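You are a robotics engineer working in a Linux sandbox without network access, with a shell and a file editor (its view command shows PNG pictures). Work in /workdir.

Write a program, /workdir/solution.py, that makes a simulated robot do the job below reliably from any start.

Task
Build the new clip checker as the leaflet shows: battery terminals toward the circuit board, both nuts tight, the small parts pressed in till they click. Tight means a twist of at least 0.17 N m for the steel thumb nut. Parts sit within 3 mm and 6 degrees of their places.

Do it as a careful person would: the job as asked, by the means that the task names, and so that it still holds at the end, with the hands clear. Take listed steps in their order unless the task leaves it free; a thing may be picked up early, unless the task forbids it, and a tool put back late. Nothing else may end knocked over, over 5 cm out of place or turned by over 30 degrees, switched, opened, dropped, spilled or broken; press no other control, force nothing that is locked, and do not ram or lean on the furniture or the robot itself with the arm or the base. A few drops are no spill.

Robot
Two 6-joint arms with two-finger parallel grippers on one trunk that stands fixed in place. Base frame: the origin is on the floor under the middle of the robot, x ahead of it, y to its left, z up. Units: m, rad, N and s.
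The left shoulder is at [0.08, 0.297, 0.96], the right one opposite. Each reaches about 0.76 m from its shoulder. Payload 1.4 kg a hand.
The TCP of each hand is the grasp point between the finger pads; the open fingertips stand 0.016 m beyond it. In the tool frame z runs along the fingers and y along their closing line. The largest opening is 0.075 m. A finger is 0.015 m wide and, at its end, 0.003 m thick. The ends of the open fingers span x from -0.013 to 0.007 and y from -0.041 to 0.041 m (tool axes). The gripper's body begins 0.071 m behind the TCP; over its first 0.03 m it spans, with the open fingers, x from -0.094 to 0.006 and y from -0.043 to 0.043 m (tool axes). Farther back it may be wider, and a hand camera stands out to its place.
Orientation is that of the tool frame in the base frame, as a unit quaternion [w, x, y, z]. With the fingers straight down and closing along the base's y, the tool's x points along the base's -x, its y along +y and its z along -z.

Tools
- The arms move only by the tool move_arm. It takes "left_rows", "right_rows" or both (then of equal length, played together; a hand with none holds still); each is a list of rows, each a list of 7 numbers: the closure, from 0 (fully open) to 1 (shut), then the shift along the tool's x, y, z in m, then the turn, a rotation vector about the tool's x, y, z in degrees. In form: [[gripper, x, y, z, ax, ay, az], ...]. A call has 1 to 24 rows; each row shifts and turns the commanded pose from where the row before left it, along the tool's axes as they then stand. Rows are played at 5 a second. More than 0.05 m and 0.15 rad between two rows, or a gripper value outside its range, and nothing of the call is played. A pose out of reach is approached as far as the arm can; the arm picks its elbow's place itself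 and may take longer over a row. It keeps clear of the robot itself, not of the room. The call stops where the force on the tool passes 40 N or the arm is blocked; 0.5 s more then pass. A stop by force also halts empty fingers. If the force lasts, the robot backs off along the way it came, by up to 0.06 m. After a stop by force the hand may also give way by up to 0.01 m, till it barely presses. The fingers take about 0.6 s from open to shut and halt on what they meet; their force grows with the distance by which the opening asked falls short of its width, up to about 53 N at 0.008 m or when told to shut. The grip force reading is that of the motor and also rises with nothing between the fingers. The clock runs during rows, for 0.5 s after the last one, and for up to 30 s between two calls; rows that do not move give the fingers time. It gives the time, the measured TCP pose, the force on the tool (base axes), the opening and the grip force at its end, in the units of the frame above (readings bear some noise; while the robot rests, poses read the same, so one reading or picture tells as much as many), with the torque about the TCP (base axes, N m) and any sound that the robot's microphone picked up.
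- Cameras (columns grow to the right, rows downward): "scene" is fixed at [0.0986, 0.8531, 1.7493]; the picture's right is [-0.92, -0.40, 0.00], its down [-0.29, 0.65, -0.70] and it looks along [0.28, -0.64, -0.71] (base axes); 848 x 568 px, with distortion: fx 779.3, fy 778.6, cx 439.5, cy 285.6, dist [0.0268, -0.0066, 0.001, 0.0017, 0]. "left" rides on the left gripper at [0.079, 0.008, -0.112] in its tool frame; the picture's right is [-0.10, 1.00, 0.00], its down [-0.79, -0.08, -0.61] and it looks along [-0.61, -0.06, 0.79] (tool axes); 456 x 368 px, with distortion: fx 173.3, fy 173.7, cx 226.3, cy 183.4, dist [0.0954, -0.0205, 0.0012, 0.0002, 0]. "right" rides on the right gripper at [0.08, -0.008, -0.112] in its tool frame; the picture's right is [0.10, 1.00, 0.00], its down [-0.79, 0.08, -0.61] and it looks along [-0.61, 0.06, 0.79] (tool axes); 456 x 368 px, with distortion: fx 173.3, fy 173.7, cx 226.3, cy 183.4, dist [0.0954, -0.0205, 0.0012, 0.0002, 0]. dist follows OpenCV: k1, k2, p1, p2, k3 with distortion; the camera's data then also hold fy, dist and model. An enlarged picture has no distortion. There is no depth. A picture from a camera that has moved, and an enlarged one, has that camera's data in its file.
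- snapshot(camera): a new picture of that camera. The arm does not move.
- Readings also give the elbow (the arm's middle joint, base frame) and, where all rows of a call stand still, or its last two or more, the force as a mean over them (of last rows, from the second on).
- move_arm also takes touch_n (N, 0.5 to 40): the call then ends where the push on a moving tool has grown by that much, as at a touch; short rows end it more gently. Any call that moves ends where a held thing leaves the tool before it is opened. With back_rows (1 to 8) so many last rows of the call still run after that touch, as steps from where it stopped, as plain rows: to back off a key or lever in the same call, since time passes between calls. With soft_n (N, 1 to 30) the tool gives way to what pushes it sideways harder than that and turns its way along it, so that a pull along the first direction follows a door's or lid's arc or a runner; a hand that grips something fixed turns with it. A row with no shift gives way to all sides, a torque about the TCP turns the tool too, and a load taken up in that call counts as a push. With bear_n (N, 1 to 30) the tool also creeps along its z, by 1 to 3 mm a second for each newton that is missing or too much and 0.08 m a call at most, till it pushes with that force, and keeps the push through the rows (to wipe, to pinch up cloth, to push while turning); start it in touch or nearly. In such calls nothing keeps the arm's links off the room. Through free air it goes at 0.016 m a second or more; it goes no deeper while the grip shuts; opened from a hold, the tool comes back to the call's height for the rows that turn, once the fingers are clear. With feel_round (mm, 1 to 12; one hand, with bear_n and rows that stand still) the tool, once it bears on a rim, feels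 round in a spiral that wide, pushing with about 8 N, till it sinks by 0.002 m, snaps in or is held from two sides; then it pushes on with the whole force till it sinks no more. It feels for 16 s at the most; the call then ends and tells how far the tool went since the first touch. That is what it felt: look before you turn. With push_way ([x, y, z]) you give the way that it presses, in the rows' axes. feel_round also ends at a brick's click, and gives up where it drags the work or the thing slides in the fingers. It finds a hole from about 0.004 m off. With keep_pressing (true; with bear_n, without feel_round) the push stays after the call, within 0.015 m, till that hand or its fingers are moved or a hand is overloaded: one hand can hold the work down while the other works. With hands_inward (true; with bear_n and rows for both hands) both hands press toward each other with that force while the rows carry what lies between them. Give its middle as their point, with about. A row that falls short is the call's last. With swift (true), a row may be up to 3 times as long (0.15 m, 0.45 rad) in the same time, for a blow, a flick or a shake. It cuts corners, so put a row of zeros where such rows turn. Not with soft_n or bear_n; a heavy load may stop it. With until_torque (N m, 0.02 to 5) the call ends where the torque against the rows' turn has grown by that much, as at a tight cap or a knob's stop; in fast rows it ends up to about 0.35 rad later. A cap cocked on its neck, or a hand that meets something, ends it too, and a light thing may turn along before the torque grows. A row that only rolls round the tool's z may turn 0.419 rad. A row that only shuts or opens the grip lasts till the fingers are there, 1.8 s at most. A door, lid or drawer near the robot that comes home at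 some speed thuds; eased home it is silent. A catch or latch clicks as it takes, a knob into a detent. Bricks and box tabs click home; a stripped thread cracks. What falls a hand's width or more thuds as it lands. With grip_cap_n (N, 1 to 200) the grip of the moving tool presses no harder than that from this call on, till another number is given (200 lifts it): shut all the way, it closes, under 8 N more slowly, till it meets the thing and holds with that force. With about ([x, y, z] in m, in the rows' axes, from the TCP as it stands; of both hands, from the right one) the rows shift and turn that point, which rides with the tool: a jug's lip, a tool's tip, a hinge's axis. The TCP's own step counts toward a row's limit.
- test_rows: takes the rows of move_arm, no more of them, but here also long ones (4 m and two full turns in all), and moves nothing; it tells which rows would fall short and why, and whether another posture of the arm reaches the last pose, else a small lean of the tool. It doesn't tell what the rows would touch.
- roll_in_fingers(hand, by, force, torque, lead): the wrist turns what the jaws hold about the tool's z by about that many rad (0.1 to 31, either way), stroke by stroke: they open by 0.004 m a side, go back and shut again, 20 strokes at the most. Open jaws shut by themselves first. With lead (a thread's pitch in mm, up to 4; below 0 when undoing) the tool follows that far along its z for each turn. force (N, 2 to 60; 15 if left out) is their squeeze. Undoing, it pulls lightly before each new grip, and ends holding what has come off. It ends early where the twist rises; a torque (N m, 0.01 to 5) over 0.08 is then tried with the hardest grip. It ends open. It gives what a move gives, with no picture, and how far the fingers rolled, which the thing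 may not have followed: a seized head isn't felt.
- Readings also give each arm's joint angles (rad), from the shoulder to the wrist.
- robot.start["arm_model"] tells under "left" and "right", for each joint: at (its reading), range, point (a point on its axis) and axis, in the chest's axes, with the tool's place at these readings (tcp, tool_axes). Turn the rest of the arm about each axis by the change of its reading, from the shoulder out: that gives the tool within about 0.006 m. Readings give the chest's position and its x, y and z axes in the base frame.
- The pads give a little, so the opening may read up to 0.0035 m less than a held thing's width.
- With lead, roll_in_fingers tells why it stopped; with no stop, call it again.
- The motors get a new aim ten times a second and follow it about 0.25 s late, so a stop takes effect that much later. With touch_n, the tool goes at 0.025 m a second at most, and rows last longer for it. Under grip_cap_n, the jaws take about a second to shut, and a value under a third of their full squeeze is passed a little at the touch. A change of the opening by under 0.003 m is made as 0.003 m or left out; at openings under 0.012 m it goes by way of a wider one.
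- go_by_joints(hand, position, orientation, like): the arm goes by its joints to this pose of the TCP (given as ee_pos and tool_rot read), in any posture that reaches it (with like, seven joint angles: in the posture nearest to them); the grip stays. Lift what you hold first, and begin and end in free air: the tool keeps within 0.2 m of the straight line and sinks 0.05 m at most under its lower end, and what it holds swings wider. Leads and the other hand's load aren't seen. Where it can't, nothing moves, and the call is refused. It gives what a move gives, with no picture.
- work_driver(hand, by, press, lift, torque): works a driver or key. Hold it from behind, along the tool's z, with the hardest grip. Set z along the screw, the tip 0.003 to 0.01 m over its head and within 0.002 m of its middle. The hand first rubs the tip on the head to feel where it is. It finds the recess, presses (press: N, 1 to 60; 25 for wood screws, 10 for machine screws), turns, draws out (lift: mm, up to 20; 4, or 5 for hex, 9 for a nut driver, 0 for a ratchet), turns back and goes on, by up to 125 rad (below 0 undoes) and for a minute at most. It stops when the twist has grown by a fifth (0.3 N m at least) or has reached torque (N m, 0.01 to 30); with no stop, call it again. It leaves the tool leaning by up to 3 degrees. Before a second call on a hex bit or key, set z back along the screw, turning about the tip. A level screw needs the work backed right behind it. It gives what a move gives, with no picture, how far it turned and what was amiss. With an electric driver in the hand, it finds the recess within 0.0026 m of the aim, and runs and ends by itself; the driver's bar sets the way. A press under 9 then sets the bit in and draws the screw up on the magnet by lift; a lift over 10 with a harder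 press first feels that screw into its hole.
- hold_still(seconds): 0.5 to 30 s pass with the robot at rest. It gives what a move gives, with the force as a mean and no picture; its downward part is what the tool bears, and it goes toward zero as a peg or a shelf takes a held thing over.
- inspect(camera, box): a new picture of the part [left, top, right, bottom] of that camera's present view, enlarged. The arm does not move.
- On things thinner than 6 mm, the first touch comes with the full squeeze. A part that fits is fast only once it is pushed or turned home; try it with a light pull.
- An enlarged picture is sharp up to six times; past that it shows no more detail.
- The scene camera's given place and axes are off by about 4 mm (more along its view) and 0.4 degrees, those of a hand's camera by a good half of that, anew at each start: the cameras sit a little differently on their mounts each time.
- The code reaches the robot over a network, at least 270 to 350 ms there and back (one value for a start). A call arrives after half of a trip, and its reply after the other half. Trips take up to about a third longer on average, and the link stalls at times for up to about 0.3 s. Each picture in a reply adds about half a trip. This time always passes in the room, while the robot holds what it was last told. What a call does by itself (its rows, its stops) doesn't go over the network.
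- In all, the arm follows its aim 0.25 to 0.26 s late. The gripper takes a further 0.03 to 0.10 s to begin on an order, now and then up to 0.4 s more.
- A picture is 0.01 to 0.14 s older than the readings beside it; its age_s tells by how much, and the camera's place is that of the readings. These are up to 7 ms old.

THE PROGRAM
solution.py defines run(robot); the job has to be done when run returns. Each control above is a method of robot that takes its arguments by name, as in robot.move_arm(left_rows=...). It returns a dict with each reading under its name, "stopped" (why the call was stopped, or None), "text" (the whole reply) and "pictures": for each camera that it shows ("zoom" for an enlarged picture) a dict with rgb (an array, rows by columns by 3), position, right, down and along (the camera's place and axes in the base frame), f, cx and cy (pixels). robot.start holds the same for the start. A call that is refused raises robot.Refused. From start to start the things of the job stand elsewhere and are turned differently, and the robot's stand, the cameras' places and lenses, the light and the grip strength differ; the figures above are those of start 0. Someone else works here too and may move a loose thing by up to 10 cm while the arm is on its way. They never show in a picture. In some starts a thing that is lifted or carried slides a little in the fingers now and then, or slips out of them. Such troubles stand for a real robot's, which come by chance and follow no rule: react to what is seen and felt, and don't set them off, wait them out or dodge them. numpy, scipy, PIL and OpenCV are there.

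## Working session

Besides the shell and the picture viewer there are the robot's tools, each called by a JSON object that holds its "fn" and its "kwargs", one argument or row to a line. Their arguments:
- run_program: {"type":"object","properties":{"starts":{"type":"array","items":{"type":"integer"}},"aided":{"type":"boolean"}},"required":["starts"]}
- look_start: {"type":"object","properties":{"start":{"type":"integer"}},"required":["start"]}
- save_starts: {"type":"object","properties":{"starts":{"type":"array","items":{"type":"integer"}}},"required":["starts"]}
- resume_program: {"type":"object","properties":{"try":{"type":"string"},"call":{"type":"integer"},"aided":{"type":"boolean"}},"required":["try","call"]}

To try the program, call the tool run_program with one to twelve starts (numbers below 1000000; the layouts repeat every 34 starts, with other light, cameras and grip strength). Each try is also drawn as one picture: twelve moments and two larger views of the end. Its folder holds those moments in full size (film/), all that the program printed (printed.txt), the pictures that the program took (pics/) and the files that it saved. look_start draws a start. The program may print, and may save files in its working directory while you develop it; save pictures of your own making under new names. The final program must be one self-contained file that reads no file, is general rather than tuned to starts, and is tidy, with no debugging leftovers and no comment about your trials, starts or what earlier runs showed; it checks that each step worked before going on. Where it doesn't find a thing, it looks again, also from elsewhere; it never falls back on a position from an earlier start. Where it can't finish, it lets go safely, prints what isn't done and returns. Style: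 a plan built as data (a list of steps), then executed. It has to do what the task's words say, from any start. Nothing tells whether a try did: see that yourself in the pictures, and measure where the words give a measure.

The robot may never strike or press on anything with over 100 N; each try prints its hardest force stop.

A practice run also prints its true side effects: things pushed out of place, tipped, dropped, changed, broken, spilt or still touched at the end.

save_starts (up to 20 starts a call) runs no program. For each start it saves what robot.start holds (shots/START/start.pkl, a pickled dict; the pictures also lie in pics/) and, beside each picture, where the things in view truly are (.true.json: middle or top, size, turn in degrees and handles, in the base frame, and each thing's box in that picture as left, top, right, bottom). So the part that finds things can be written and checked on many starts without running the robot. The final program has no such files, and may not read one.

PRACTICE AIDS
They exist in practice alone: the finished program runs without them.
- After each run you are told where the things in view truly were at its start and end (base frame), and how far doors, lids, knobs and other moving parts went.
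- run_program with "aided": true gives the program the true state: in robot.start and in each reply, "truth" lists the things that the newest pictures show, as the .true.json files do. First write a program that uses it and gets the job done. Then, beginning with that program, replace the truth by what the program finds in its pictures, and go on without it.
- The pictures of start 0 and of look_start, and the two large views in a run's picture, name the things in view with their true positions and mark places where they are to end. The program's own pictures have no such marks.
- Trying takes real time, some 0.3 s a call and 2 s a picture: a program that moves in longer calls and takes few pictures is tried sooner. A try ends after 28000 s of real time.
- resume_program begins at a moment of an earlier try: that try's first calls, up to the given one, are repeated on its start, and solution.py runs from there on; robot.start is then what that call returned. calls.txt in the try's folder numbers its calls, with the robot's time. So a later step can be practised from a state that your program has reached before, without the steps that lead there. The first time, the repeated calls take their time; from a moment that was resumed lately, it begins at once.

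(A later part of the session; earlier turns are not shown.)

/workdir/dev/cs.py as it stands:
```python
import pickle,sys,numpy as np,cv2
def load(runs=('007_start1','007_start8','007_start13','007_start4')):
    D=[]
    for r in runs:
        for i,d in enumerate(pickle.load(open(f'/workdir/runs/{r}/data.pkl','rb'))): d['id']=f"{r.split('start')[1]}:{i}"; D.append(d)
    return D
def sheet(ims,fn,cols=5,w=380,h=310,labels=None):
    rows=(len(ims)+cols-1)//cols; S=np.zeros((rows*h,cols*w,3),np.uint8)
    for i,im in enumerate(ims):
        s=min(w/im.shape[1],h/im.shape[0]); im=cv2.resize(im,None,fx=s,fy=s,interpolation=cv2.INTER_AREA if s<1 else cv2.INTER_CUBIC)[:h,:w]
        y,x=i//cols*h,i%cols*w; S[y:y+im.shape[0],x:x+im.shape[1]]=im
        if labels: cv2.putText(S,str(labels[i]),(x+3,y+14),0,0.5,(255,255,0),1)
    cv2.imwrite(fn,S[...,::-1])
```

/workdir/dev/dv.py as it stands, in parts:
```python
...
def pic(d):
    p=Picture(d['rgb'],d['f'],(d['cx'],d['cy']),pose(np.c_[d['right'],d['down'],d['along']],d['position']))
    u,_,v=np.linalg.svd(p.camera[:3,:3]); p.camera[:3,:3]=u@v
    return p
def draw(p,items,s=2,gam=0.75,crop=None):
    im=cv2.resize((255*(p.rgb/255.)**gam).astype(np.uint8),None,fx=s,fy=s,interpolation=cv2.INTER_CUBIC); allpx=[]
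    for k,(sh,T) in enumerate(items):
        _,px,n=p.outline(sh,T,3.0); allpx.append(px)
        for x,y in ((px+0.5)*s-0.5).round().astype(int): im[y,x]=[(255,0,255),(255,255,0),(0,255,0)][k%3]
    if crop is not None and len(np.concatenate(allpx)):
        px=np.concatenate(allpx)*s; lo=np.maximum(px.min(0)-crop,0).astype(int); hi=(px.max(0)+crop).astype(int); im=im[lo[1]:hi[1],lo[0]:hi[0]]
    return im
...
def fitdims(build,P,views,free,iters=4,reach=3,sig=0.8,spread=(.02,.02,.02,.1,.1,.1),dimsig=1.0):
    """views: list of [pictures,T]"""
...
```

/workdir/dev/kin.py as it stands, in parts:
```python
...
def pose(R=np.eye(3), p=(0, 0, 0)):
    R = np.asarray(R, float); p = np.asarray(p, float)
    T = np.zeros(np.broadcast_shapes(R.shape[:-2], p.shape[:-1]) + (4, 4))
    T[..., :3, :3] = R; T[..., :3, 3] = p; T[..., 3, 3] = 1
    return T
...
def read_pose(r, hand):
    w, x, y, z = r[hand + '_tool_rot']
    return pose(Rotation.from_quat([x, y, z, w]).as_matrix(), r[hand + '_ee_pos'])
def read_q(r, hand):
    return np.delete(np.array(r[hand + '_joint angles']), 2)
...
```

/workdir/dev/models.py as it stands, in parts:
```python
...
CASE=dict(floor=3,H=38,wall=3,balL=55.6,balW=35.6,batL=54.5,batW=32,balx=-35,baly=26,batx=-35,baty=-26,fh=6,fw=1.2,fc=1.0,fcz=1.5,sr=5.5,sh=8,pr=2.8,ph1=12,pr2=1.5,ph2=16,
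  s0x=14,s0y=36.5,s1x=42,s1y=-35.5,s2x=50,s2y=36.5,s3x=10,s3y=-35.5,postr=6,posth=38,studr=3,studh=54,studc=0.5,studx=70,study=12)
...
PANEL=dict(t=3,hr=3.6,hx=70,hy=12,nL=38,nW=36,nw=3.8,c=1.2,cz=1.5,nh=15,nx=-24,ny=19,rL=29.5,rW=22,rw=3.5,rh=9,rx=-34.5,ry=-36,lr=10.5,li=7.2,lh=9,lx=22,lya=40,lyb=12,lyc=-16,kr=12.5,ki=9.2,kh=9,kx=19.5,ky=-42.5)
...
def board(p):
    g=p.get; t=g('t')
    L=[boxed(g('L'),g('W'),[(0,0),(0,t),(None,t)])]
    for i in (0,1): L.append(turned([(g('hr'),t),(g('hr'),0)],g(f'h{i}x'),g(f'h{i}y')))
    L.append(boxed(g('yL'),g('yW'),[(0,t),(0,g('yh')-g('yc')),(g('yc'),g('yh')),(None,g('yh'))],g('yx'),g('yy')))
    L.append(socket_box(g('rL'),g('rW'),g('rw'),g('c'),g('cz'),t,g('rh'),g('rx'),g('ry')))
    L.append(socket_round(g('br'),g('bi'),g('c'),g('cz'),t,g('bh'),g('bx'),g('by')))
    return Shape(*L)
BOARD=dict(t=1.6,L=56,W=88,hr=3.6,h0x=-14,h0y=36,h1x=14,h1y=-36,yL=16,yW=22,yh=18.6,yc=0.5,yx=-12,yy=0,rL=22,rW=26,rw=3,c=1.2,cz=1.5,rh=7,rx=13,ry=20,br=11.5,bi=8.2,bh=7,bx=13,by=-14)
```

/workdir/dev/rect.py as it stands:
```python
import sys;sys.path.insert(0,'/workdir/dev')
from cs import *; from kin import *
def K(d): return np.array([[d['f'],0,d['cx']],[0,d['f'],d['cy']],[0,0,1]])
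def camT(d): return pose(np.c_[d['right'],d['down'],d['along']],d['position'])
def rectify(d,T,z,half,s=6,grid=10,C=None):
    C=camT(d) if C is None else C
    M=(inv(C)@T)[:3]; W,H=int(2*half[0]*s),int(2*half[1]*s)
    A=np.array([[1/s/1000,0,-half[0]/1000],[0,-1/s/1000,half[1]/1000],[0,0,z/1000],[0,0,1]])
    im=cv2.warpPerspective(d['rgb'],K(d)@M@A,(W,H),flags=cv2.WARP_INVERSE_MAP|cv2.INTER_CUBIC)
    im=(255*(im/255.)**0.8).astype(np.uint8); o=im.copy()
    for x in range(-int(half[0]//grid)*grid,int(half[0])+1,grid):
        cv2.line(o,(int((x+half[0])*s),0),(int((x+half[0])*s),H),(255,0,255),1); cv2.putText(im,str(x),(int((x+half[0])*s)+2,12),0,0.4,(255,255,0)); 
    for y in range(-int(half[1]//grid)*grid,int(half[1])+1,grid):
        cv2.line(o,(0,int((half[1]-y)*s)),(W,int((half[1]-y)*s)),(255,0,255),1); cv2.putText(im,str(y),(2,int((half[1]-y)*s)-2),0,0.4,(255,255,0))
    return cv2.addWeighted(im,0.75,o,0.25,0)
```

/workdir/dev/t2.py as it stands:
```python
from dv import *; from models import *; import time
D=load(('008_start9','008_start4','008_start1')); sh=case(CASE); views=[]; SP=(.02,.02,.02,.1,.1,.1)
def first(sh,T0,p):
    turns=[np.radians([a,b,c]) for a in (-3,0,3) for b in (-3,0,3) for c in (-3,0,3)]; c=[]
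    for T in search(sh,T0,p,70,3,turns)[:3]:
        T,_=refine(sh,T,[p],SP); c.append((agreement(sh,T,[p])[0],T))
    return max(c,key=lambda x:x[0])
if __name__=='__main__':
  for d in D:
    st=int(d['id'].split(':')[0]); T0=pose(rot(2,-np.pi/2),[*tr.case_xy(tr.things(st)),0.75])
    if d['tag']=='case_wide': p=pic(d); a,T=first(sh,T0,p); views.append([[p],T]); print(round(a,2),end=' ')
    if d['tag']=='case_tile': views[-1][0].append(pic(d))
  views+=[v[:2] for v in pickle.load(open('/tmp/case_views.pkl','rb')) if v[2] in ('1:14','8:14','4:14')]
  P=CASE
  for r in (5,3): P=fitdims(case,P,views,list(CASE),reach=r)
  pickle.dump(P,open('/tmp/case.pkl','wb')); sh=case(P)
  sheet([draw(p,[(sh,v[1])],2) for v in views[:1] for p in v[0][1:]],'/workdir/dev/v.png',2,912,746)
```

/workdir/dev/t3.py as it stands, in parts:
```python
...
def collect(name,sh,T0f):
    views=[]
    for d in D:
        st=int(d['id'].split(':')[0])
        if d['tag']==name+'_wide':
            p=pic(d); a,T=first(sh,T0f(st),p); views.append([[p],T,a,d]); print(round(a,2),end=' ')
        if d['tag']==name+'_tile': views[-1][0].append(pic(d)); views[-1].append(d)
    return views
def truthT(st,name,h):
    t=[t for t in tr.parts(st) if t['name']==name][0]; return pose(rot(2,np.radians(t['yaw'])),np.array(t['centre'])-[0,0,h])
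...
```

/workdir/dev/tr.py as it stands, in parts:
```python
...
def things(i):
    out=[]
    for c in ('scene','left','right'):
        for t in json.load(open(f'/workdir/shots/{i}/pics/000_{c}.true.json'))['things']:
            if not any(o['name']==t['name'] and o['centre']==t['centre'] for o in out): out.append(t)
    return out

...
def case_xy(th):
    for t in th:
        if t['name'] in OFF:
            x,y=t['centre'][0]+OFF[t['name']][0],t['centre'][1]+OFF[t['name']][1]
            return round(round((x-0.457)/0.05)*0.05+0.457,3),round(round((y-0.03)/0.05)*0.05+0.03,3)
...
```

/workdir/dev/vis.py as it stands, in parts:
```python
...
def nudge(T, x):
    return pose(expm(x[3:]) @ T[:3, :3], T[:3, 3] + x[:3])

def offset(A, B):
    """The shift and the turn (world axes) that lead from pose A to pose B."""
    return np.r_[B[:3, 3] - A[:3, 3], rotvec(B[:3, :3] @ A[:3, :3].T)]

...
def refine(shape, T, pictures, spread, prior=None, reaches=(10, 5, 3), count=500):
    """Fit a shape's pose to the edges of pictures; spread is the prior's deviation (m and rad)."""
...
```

View /workdir/dev/leaflet.png

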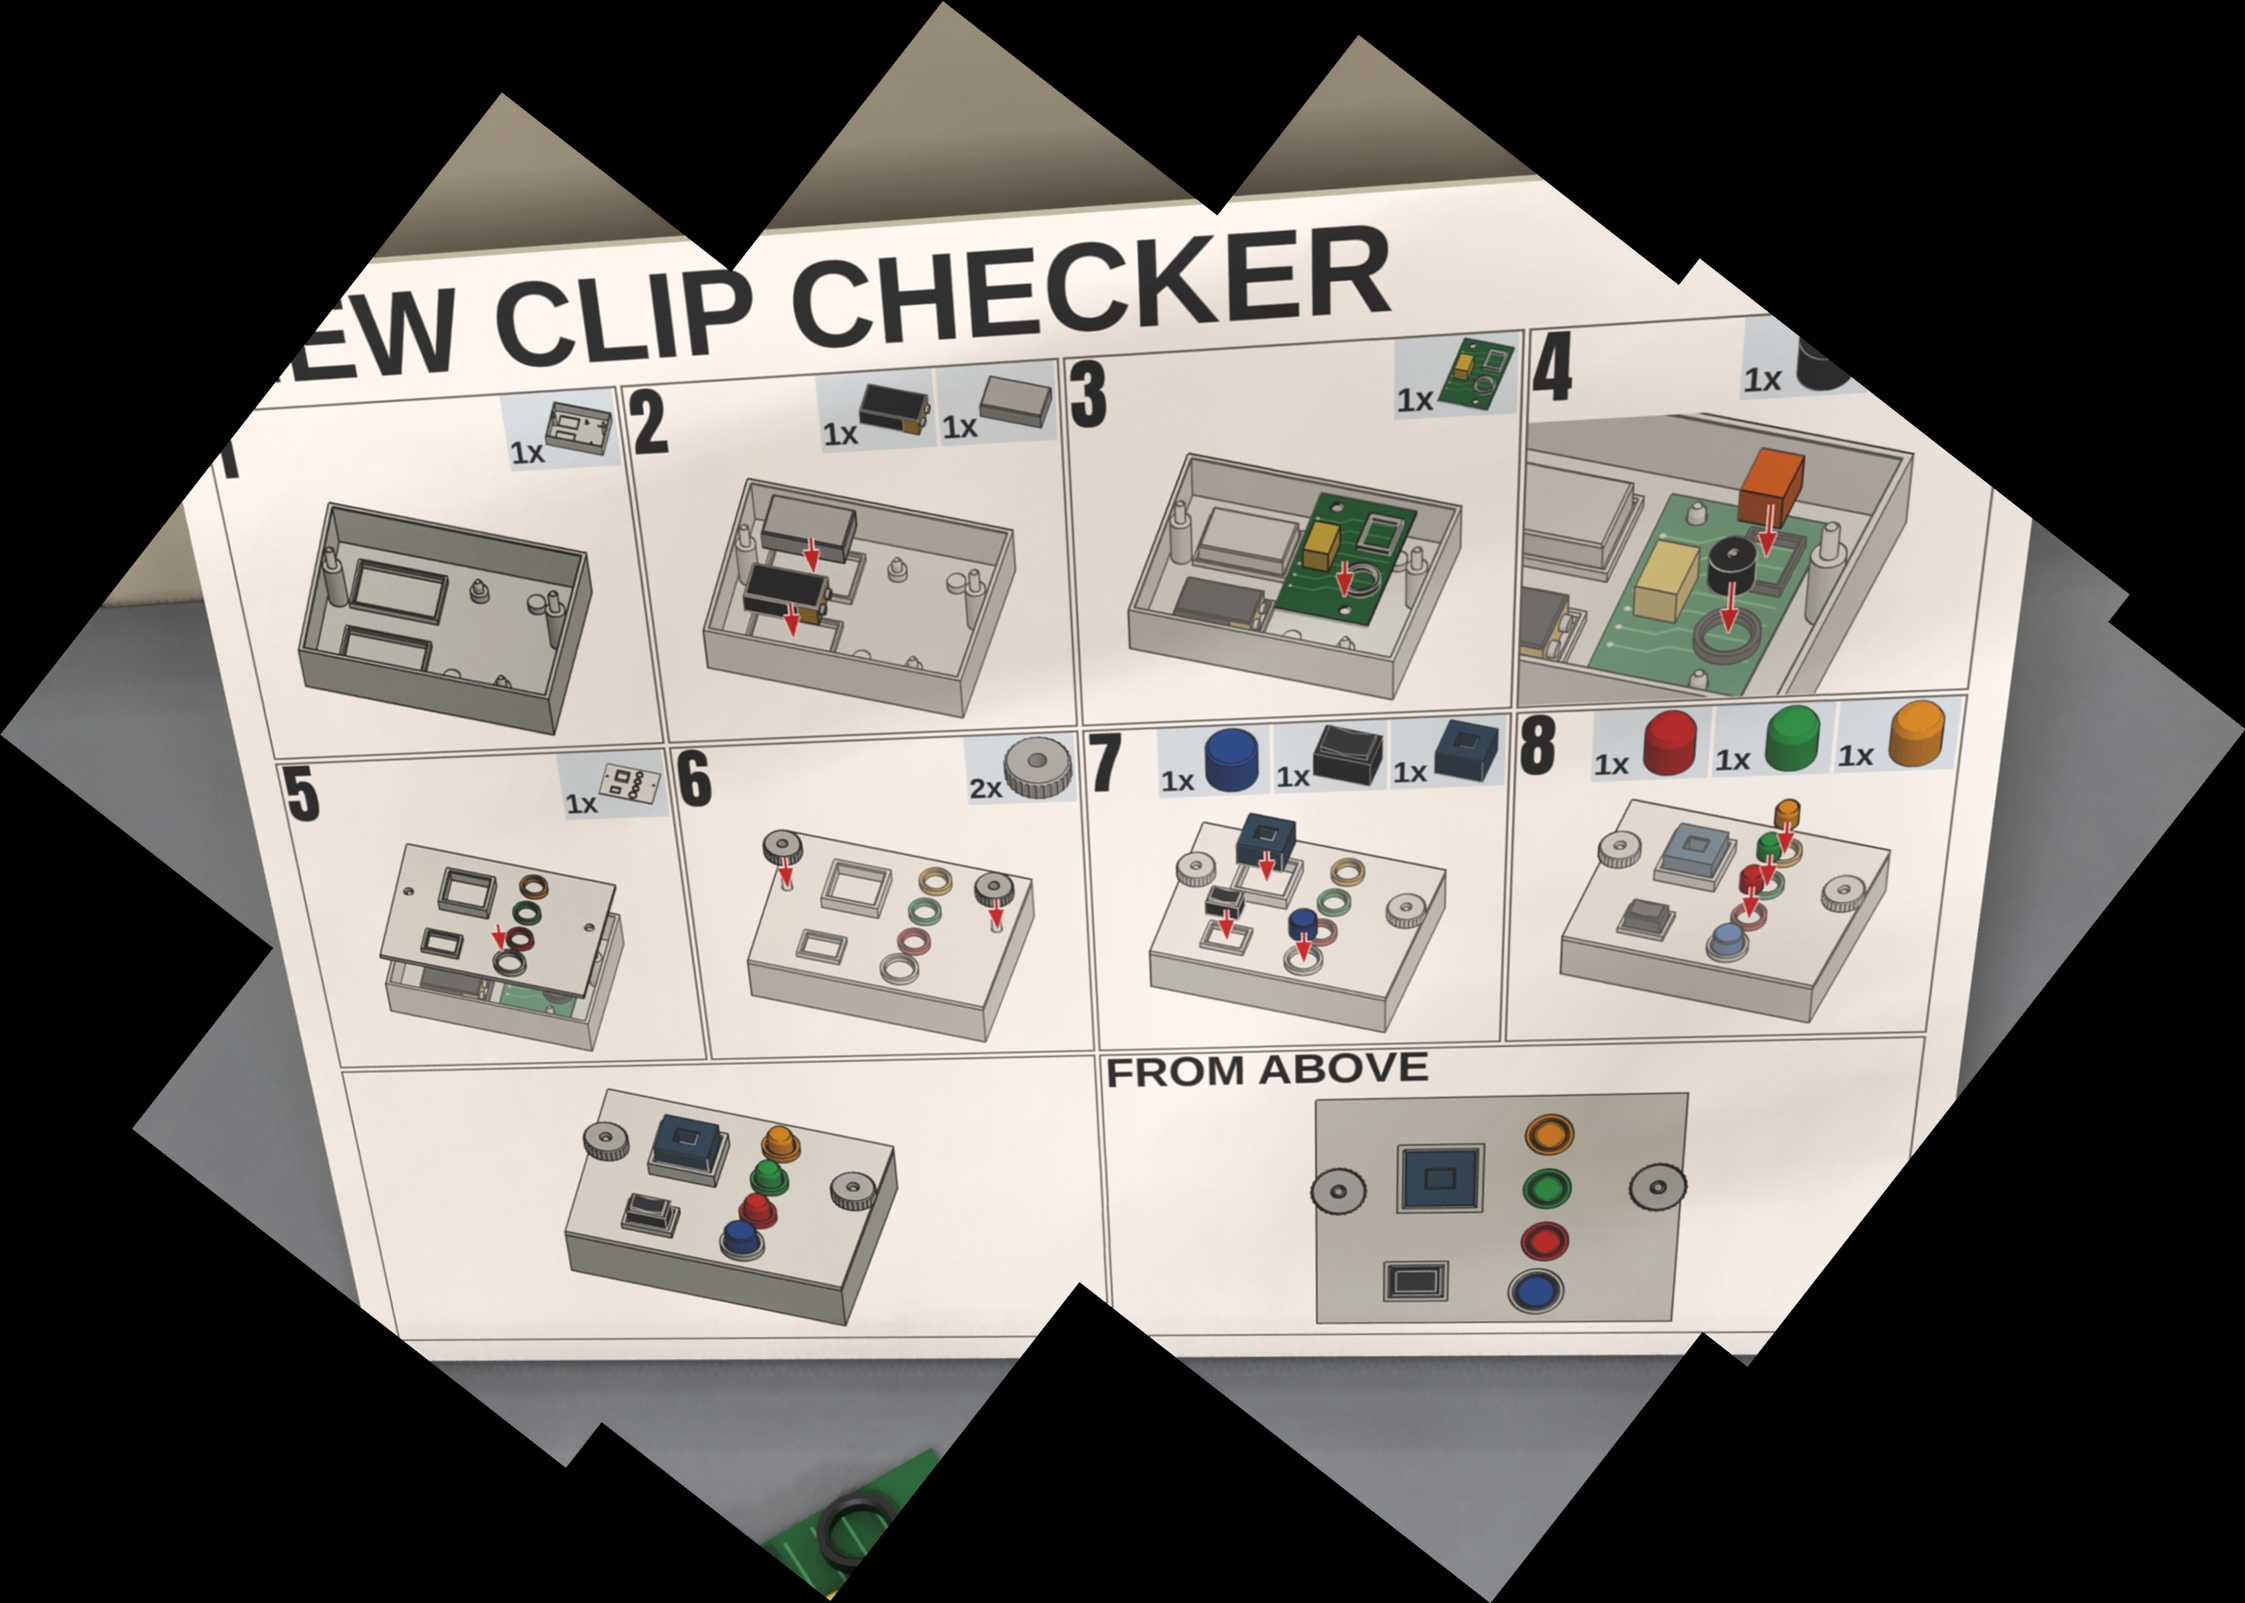

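```bash
cd /workdir/dev && cat >> models.py <<'E'
BOARD.update(h0x=-16,h1x=12,rx=14,ry=22,rL=20.5,rW=24.5,rw=2.5,br=11,bi=8.4,bx=14,c=0.9,cz=1.1,rh=6.6,bh=6.6)
E
cat > t4.py <<'E'
from t3 import *
V=collect('board',board(BOARD),lambda st:truthT(st,'circuit board',0.0095)); V=[v for v in V if v[2]>0.25]
P=BOARD
for r in (6,4,3): P=fitdims(board,P,V,list(BOARD),reach=r,iters=5)
sheet([draw(v[0][1],[(board(P),v[1])],2) for v in V[:6:3]+V[-1:]],'/workdir/dev/v.png',3,600,500)
F=[d for d in D if d['tag'] in('finger','hand','tips')]
print([(d['tag'],d['r']['left_gripper_width']) for d in F])
sheet([d['rgb'] for d in F],'/workdir/dev/p_a.png',6,330,230)
E
python3 t4.py
```

```text
0.49 0.49 0.48 0.52 0.49 0.48 0.48 0.46 0.53 0.55 0.59 0.55 0.4 0.41 0.44 0.39 t=1.79, L=56.19(?0.4), W=88.31(?0.6), hr=3.37, h0x=-16.09(?0.1), h0y=36.15(?0.3), h1x=11.89, h1y=-35.91(?0.3), yL=14.80, yW=21.81(?0.2), yh=18.23(?0.1), yc=-0.11, yx=-13.62, yy=-0.13, rL=19.79(?0.1), rW=23.84(?0.2), rw=1.86, c=0.76, cz=0.95, rh=6.71, rx=14.08, ry=21.01(?0.2), br=11.52, bi=8.50, bh=6.75, bx=14.06, by=-14.19
t=1.78, L=56.19(?0.4), W=88.28(?0.6), hr=3.36, h0x=-16.10(?0.1), h0y=36.14(?0.3), h1x=11.91, h1y=-35.90(?0.3), yL=14.79, yW=21.80(?0.2), yh=18.21(?0.1), yc=-0.11, yx=-13.62, yy=-0.13, rL=19.82(?0.1), rW=23.83(?0.2), rw=1.93, c=0.80, cz=0.89, rh=6.68, rx=14.08, ry=20.96(?0.2), br=11.52, bi=8.49, bh=6.72, bx=14.06, by=-14.18
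t=1.78, L=56.18(?0.4), W=88.25(?0.6), hr=3.36, h0x=-16.10(?0.1), h0y=36.14(?0.3), h1x=11.89, h1y=-35.90(?0.3), yL=14.79, yW=21.79(?0.2), yh=18.20(?0.1), yc=-0.11, yx=-13.62, yy=-0.13, rL=19.83(?0.1), rW=23.83(?0.2), rw=1.96, c=0.83, cz=0.85, rh=6.68, rx=14.07, ry=20.95(?0.2), br=11.51, bi=8.48, bh=6.71, bx=14.06, by=-14.18
[('finger', 0.075), ('hand', 0.075), ('tips', 0.075), ('finger', 0.0), ('hand', 0.0), ('tips', 0.0), ('finger', 0.075), ('hand', 0.075), ('tips', 0.075), ('finger', 0.0222), ('hand', 0.0222), ('tips', 0.0222), ('finger', 0.0), ('hand', 0.0), ('tips', 0.0), ('finger', 0.0381), ('hand', 0.0381), ('tips', 0.0381), ('finger', 0.0381), ('hand', 0.0381), ('tips', 0.0381)]
```

View /workdir/dev/v.png

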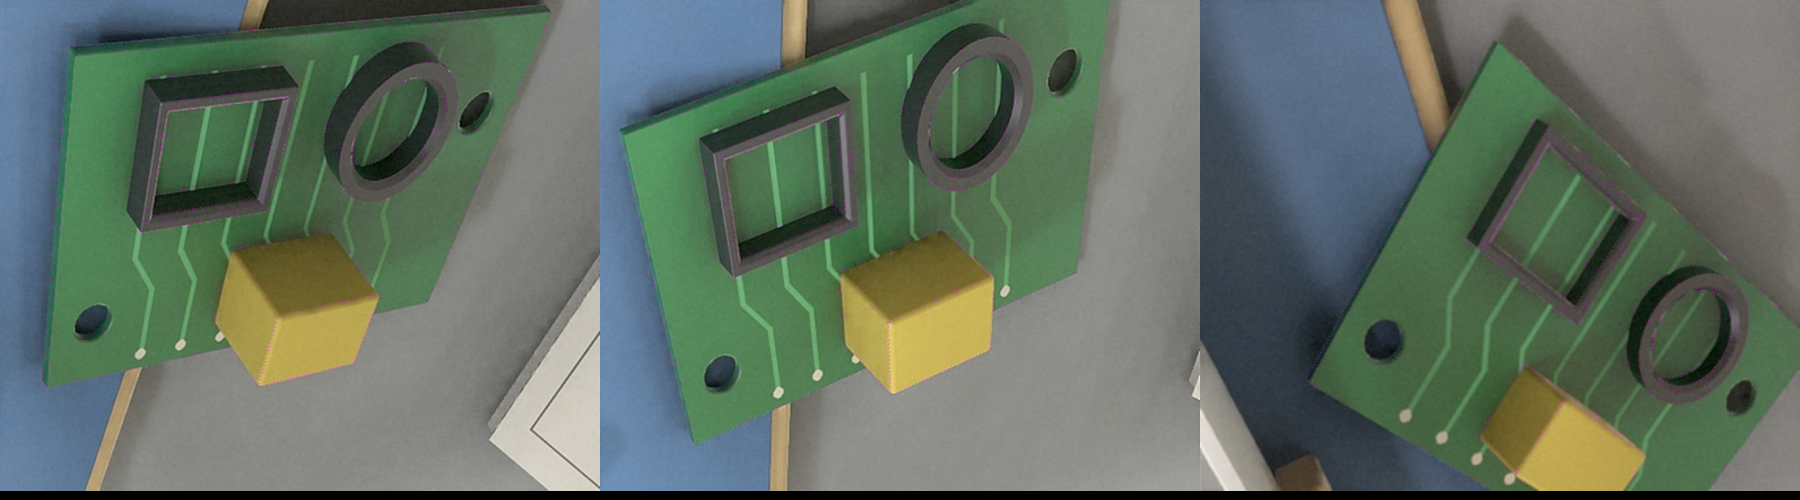

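View /workdir/dev/p_a.png

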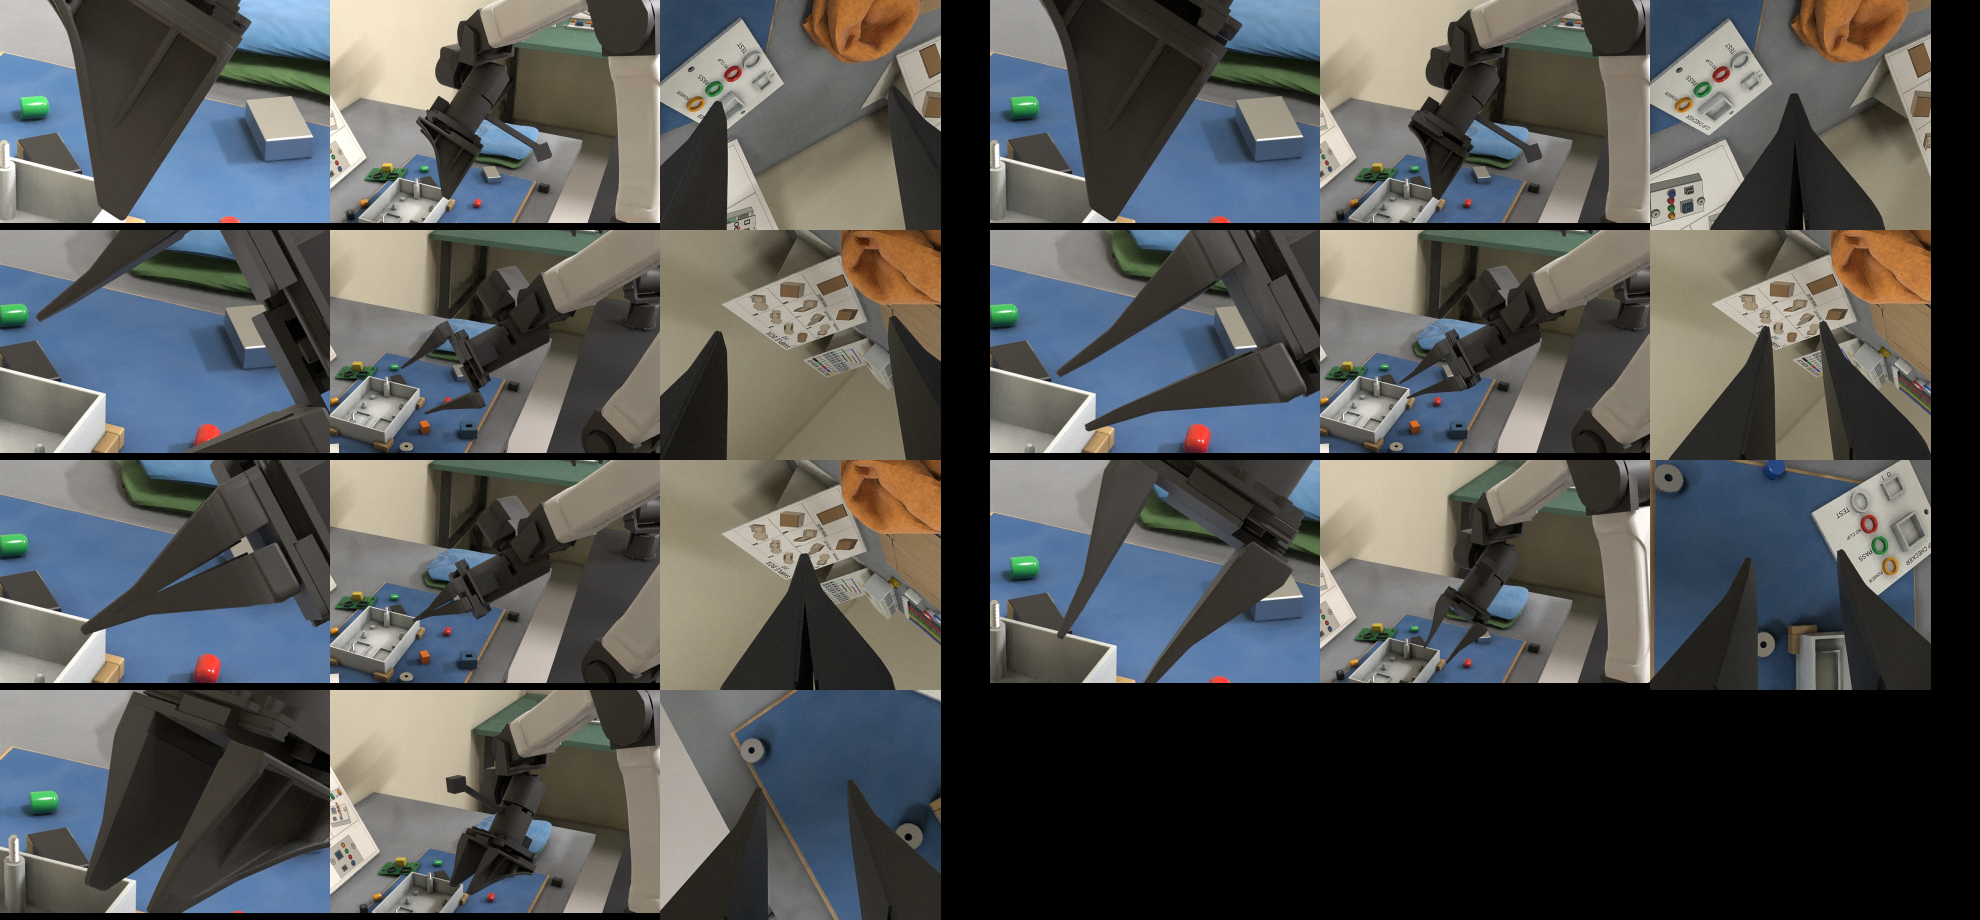

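```bash
cd /workdir/dev && cat >> models.py <<'E'
BOARD.update(t=1.6,hr=3.4,yL=14.8,yW=21.8,yh=18.2,yc=0.01,yx=-13.6,rL=19.8,rW=23.8,rw=1.95,c=0.8,cz=0.9,rh=6.6,rx=14,ry=21,br=11.5,bi=8.45,bh=6.6,bx=14,by=-14.2)
E
cat > t5.py <<'E'
from dv import *; from rect import *
D=load(('008_start9',)); F=[d for d in D if d['tag'] in('finger','hand','tips')]
def plane(d,kind,off,half,c,s,grid=10):
    T=read_pose(d['r'],'left')
    R={'xz':np.array([[1,0,0],[0,0,-1],[0,1,0]]).T@np.eye(3),'yz':np.array([[0,1,0],[0,0,-1],[-1,0,0]]).T}[kind]
    if kind=='xz': R=np.c_[[1,0,0],[0,0,-1],[0,1,0]]
    return rectify(d,T@pose(R,c),off,half,s,grid)
ims=[plane(F[3],'xz',0,(70,60),(-0.02,0,-0.03),6),plane(F[12],'yz',0,(70,60),(0,0,-0.03),6),plane(F[4],'xz',0,(175,150),(-0.02,0,-0.12),2.4,20),plane(F[7],'yz',40,(175,150),(0,0,-0.12),2.4,20)]
for i in (3,12,7): 
    T=read_pose(F[i]['r'],'left'); print((inv(T)@camT(F[i]))[:3,3])
sheet(ims,'/workdir/dev/v.png',2,840,720)
E
python3 t5.py
```

```text
[ 0.    0.75 -0.  ]
[-0.75  0.   -0.  ]
[-0.75  0.   -0.  ]
```

View /workdir/dev/v.png

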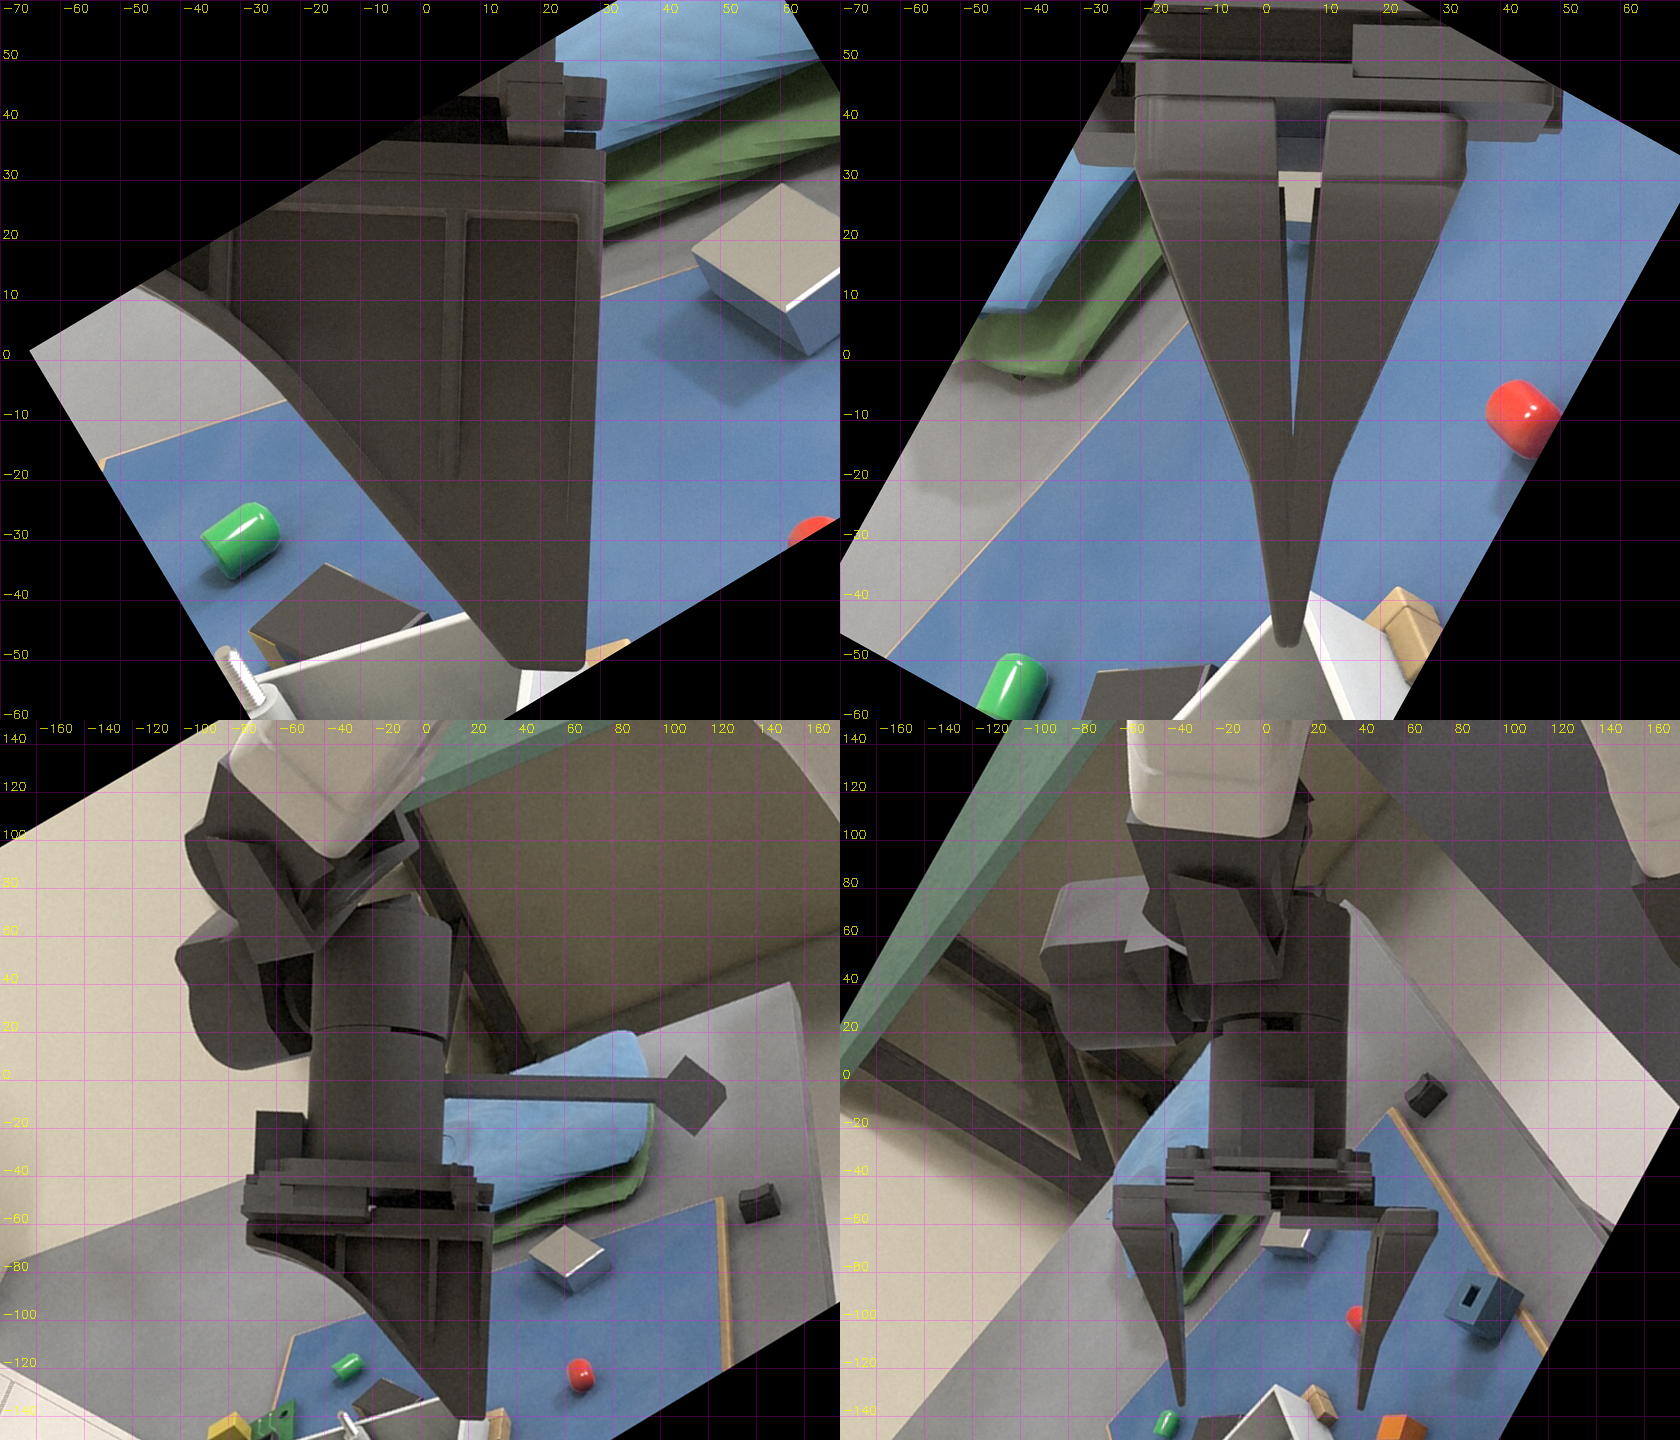

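```bash
cd /workdir/dev
cat >> models.py <<'E'
CASE.update(balL=55.5,balW=35.8,batL=54,batW=31.7,fw=0.7,fc=1.35,fcz=1.45)
PANEL.update(hr=3.55,nL=37.8,nW=35.7,nw=3.45,nh=14,nx=-25,ny=18,rL=28.75,rW=21.65,rw=2.9,rh=8,rx=-35,ry=-37,lr=10.4,li=7.45,lh=8,kr=12.45,ki=9.45,kh=8,kx=19,ky=-43,c=0.9,cz=1.1)
E
cat > t6.py <<'E'
from t2 import *
out=[]
for d in D:
    if d['tag'] in('cal','play','dither','case_wide'):
        st=int(d['id'].split(':')[0]); T0=pose(rot(2,-np.pi/2),[*tr.case_xy(tr.things(st)),0.751])
        p=pic(d); a,T=first(sh,T0,p); T,H=refine(sh,T,[p],SP,reaches=(3,2)); h=d['cam']
        out.append(dict(st=st,h=h,tag=d['tag'],a=a,T=T,H=H,T0=T0,C=p.camera,q=read_q(d['r'],h),tool=read_pose(d['r'],h),cmd=d['cmd'][h],F=d['r'][h+'_force'],M=d['r'][h+'_moment']))
pickle.dump(out,open('/tmp/cal.pkl','wb')); print(np.array([o['a'] for o in out]))
E
time python3 t6.py; python3 - <<'E'
import pickle
s=pickle.load(open('/workdir/shots/9/start.pkl','rb'))
print(s['arm_model']['left'])
E
```

```text
[0.53 0.54 0.53 0.51 0.51 0.52 0.49 0.49 0.49 0.49 0.49 0.49 0.53 0.49 0.52 0.54 0.53 0.53 0.51 0.5  0.51 0.5  0.51 0.51 0.58 0.59 0.56 0.57 0.55 0.52 0.53 0.48 0.51
 0.55 0.47 0.43 0.42 0.49 0.51 0.46 0.51 0.55 0.48 0.49 0.51 0.5  0.5  0.46 0.44 0.53 0.43 0.46 0.36 0.4  0.55 0.54 0.47 0.56 0.43 0.42 0.42 0.41 0.48 0.49 0.13 0.51
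 0.41 0.52 0.6  0.59 0.59 0.57 0.55 0.44 0.56 0.54 0.54 0.53 0.55 0.54 0.55 0.56 0.6  0.57 0.54 0.54 0.54 0.58 0.56 0.57 0.57 0.57 0.56 0.56 0.57 0.56 0.55 0.54 0.57
 0.57 0.52 0.52 0.48 0.54 0.55 0.55 0.51 0.53 0.49 0.51 0.46 0.46 0.47 0.46 0.53 0.52 0.5  0.52 0.53 0.52 0.52 0.49 0.51 0.51 0.5  0.51 0.53 0.55 0.54 0.55 0.56 0.38
 0.49 0.51 0.56 0.55 0.51 0.54 0.56 0.43 0.42 0.47 0.53 0.53 0.53 0.53 0.52 0.5  0.49 0.4  0.38 0.41 0.52 0.4  0.37 0.37 0.47 0.37 0.4  0.39 0.47 0.29 0.51 0.37 0.51
 0.32 0.52 0.48 0.44 0.56 0.53 0.52 0.54 0.52 0.56 0.56 0.57 0.56 0.57 0.57 0.53 0.56 0.53 0.5  0.55 0.55 0.57 0.56 0.52 0.51 0.52 0.52 0.53 0.54 0.52 0.53 0.53 0.54
 0.52 0.51]
{'at': [0.15394, 0.07016, 0.0, 1.60239, 1.46957, 1.57132, 0.15446], 'range': [[-2.58309, 3.01942], [-1.53589, 2.05949], [0.0, 0.0], [0.03491, 3.05433], [-1.53589, 1.53589], [0.03491, 3.10669], [-2.05949, 2.05949]], 'point': [[0.06, 0.3, -0.0409], [0.0798, 0.2969, 0.0], [0.0798, 0.2969, 0.0], [0.098, 0.2941, 0.2634], [0.3449, 0.2558, 0.2982], [0.3839, 0.2498, 0.2241], [0.3448, 0.2558, 0.1889]], 'axis': [[0.0, 0.0, -1.0], [0.1533, 0.9882, 0.0], [0.0, 0.0, 0.0], [0.1533, 0.9882, 0.0], [0.1533, 0.9882, 0.0], [0.9882, -0.1533, -0.0006], [0.0005, -0.0005, 1.0]], 'slides': [False, False, False, False, False, False, False], 'tcp': [0.3008, 0.2559, 0.0579], 'tool_axes': [[-1.0, -0.0006, 0.0005], [-0.0006, 1.0, 0.0005], [-0.0005, 0.0005, -1.0]]}
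real	0m51.251s
user	0m49.439s
sys	0m0.290s
```

```bash
cd /workdir/dev && cat > t7.py <<'E'
from dv import *; from scipy.optimize import least_squares
O=[o for o in pickle.load(open('/tmp/cal.pkl','rb')) if o['a']>0.28]
def axes(h,q):
    s=SIDE[h]; Rz=rot(2,-s*q[0]); a,b=q[1],q[1]+q[2]-np.pi/2-FORE_RISE; pitch=q[1]+q[2]+q[3]-np.pi
    o=np.array([.06,.3*s,.96]); e=Rz[:,0]; z=np.array([0,0,1.])
    p2=o+0.02*e; p3=p2+UPPER*(np.sin(a)*e+np.cos(a)*z); p4=p3+FORE*(np.cos(b)*e-np.sin(b)*z); p5=p4-WRIST_DROP*(np.sin(pitch)*e+np.cos(pitch)*z)
    T=fk(h,q); R5=Rz@rot(1,pitch)
    return np.array([o,p2,p3,p4,p5,p5]),np.array([-s*z,Rz[:,1],Rz[:,1],Rz[:,1],s*R5[:,0],-s*T[:3,2]]),T
def torques(h,q):
    P,A,T=axes(h,q); ms=[(1,(P[1]+P[2])/2,1.2),(2,(P[2]+P[3])/2,1.0),(3,(P[3]+P[4])/2,0.45),(4,P[4],0.35),(5,P[4]+T[:3,2]*0.06,0.55)]
    return np.array([sum(np.cross(c-P[j],[0,0,-9.81*m])@A[j] for k,c,m in ms if k>=j) for j in range(6)])
for o in O:
    o['tau']=torques(o['h'],o['q']); o['mount']=inv(o['tool'])@o['C']; o['qc']=ik(o['h'],o['cmd'])[0]; o['q']=ik(o['h'],o['tool'])[0]
def fit(S,terms,show=False,fixcase=True):
    h=S[0]['h']; F=[np.array([f(o) for o in S]) for f,_ in terms]; n=len(terms)
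    def res(x,raw=False):
        out=[]; dq=sum(F[k]*x[12+6*k:18+6*k] for k in range(n))
        for o,d in zip(S,dq):
            C=fk(h,o['q']+d)@nudge(o['mount'],x[:6]); W=C@inv(o['C'])@o['T']
            e=offset(nudge(o['T0'],x[6:12]),W); out.append(e)
        out=np.array(out)
        if raw: return out
        return np.r_[(out/np.r_[[.0005]*3,[.002]*3]).ravel(),x[:12]/np.r_[[.002]*3,[.004]*3,[.001]*3,[.002]*3],np.concatenate([x[12+6*k:18+6*k]/terms[k][1] for k in range(n)])]
    r=least_squares(res,np.zeros(12+6*n),loss='soft_l1',f_scale=2,x_scale=1e-3); e=res(r.x,True)
    print(S[0]['st'],h,len(S),'rms mm',e[:,:3].std(0)*1e3,'mrad',e[:,3:].std(0)*1e3)
    if show:
        print('   mount',r.x[:6]*1e3,'case',r.x[6:12]*1e3)
        for k in range(n): print('   ',k,r.x[12+6*k:18+6*k]*1e3)
    return r.x,e
one=(lambda o:np.ones(6),0.04); flex=(lambda o:o['tau'],0.02); play=(lambda o:np.sign(o['qc']-o['q']),0.01); lin=(lambda o:o['q']-[0,.6,1.2,.9,1.57,0],0.02); sg=(lambda o:np.tanh(o['tau']/0.05)*[0,0,0,1,1,0],0.01)
if __name__=='__main__':
  for name,terms in (('offs',[one]),('flex',[one,flex]),('lin',[one,flex,lin]),('all',[one,flex,lin,play,sg])):
    print(name)
    for st in (9,4,1):
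      for h in SIDE: fit([o for o in O if o['st']==st and o['h']==h],terms,show=name=='all')
E
time python3 t7.py
```

```text
offs
9 left 34 rms mm [0.41 0.86 0.38] mrad [1.5  2.27 1.93]
9 right 33 rms mm [4.82 5.4  7.12] mrad [18.48 12.51  3.62]
4 left 34 rms mm [0.56 0.77 0.71] mrad [8.84 2.56 2.09]
4 right 32 rms mm [0.78 0.75 0.38] mrad [6.3  8.17 2.45]
1 left 34 rms mm [0.63 1.03 1.61] mrad [17.8  13.89  5.66]
1 right 32 rms mm [0.61 0.72 0.61] mrad [4.32 3.93 2.32]
flex
9 left 34 rms mm [0.34 0.89 0.24] mrad [1.59 2.1  1.91]
9 right 33 rms mm [4.81 5.4  7.12] mrad [18.54 12.36  3.79]
4 left 34 rms mm [0.43 0.74 0.73] mrad [8.91 1.94 2.08]
4 right 32 rms mm [0.75 0.73 0.33] mrad [6.39 8.24 2.38]
1 left 34 rms mm [0.65 1.01 1.65] mrad [17.5  12.23  5.57]
1 right 32 rms mm [0.6  0.69 0.64] mrad [4.38 3.83 2.29]
lin
9 left 34 rms mm [0.33 0.89 0.24] mrad [1.57 2.1  1.92]
9 right 33 rms mm [4.79 5.38 7.11] mrad [18.46 12.36  3.57]
4 left 34 rms mm [0.43 0.75 0.73] mrad [8.96 1.84 2.02]
4 right 32 rms mm [0.75 0.73 0.34] mrad [6.31 8.26 2.33]
1 left 34 rms mm [0.6  1.03 1.54] mrad [17.38 11.66  5.45]
1 right 32 rms mm [0.58 0.69 0.63] mrad [4.41 3.73 2.35]
all
9 left 34 rms mm [0.25 0.5  0.23] mrad [1.82 2.19 1.48]
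   mount [-1.23 -2.09  1.3  -4.72  5.44  0.87] case [ 3.31  0.42 -0.25  0.69  1.55 -2.11]
    0 [ 12.98 -10.93   9.52 -11.46  32.84   3.33]
    1 [-0.    0.85 -2.04 11.59 -0.8   0.  ]
    2 [ 0.31  0.86 -0.16 -0.35  1.73  0.38]
    3 [-0.66 -0.22 -0.03  0.15  1.27 -0.75]
    4 [-0.    0.   -0.   -0.73  1.99  0.  ]
9 right 33 rms mm [4.73 5.05 7.11] mrad [18.06 12.23  3.39]
   mount [-0.78  0.58  3.36  3.87 -2.55 -0.15] case [-7.74 -0.33  0.05 -3.56 -1.86 -3.36]
    0 [-4.91 73.28  1.38 57.25 22.73 15.65]
    1 [-0.   -5.22 -2.46 11.11 -9.89 -0.  ]
    2 [-6.16 20.17 -3.81 -4.35 13.58 -1.39]
    3 [-0.91 -1.1  -0.49  1.76  1.44 -0.46]
    4 [ 0.   -0.   -0.    2.94  6.26  0.  ]
4 left 34 rms mm [0.3  0.58 0.74] mrad [8.88 1.75 1.7 ]
   mount [ 1.62 -1.36 -0.74 -2.8   2.33  0.96] case [ 0.08  0.56  0.15 -3.52  1.56 -0.66]
    0 [  8.32 -14.64  -1.47   3.46  25.73 -24.87]
    1 [-0.    1.5   0.46  3.25 -1.12  0.  ]
    2 [-0.37 -5.86 -0.8  -4.82 -6.38 -0.24]
    3 [-0.84 -0.27 -0.01 -0.    0.89 -0.32]
    4 [-0.   -0.    0.    1.27  0.04  0.  ]
4 right 32 rms mm [0.55 0.51 0.33] mrad [6.46 8.3  1.82]
   mount [-0.85  2.    3.   -0.34  5.18 -0.5 ] case [-0.7   1.32  0.12  2.79  5.88 -3.24]
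    0 [-6.72  9.19  6.71  3.01 -2.4  49.97]
    1 [-0.   -0.75  0.37  9.27  3.03 -0.  ]
    2 [ 0.51  9.66  0.39  1.37  0.2  -0.14]
    3 [-1.86 -0.22 -0.13 -0.13 -0.88 -0.45]
    4 [ 0.   -0.   -0.   -0.67  1.48  0.  ]
1 left 34 rms mm [0.63 1.   1.48] mrad [17.41 11.94  5.28]
   mount [ 1.03 -1.32  6.66 -4.15 -5.57  0.18] case [-12.79  -0.96  -0.11   0.13  -1.03   7.57]
    0 [ 5.38  6.25 53.11 56.84 14.23 54.49]
    1 [ -0.    -0.33 -11.01  35.73   4.79   0.  ]
    2 [-13.8   -9.29 -14.88  -4.84 -27.03   0.6 ]
    3 [-0.54 -0.45  0.12  0.08  1.39 -0.12]
    4 [ 0.   -0.   -0.   -0.46 -0.91  0.  ]
1 right 32 rms mm [0.55 0.56 0.62] mrad [4.43 3.72 1.97]
   mount [-2.04  1.14  1.47 -0.17 -1.1  -0.64] case [-1.44 -0.19  0.3   7.59  7.59 -1.33]
    0 [ -0.89 -11.5    4.87   2.74  10.71 -21.9 ]
    1 [ 0.    1.85 -0.2   7.71  1.72  0.  ]
    2 [-2.39 -7.81 -0.55 -0.97  2.    0.09]
    3 [-0.97  0.08  0.09 -0.04  0.14 -0.5 ]
    4 [-0.    0.   -0.   -1.41  1.62  0.  ]
real	0m44.465s
user	0m50.281s
sys	0m0.199s
```

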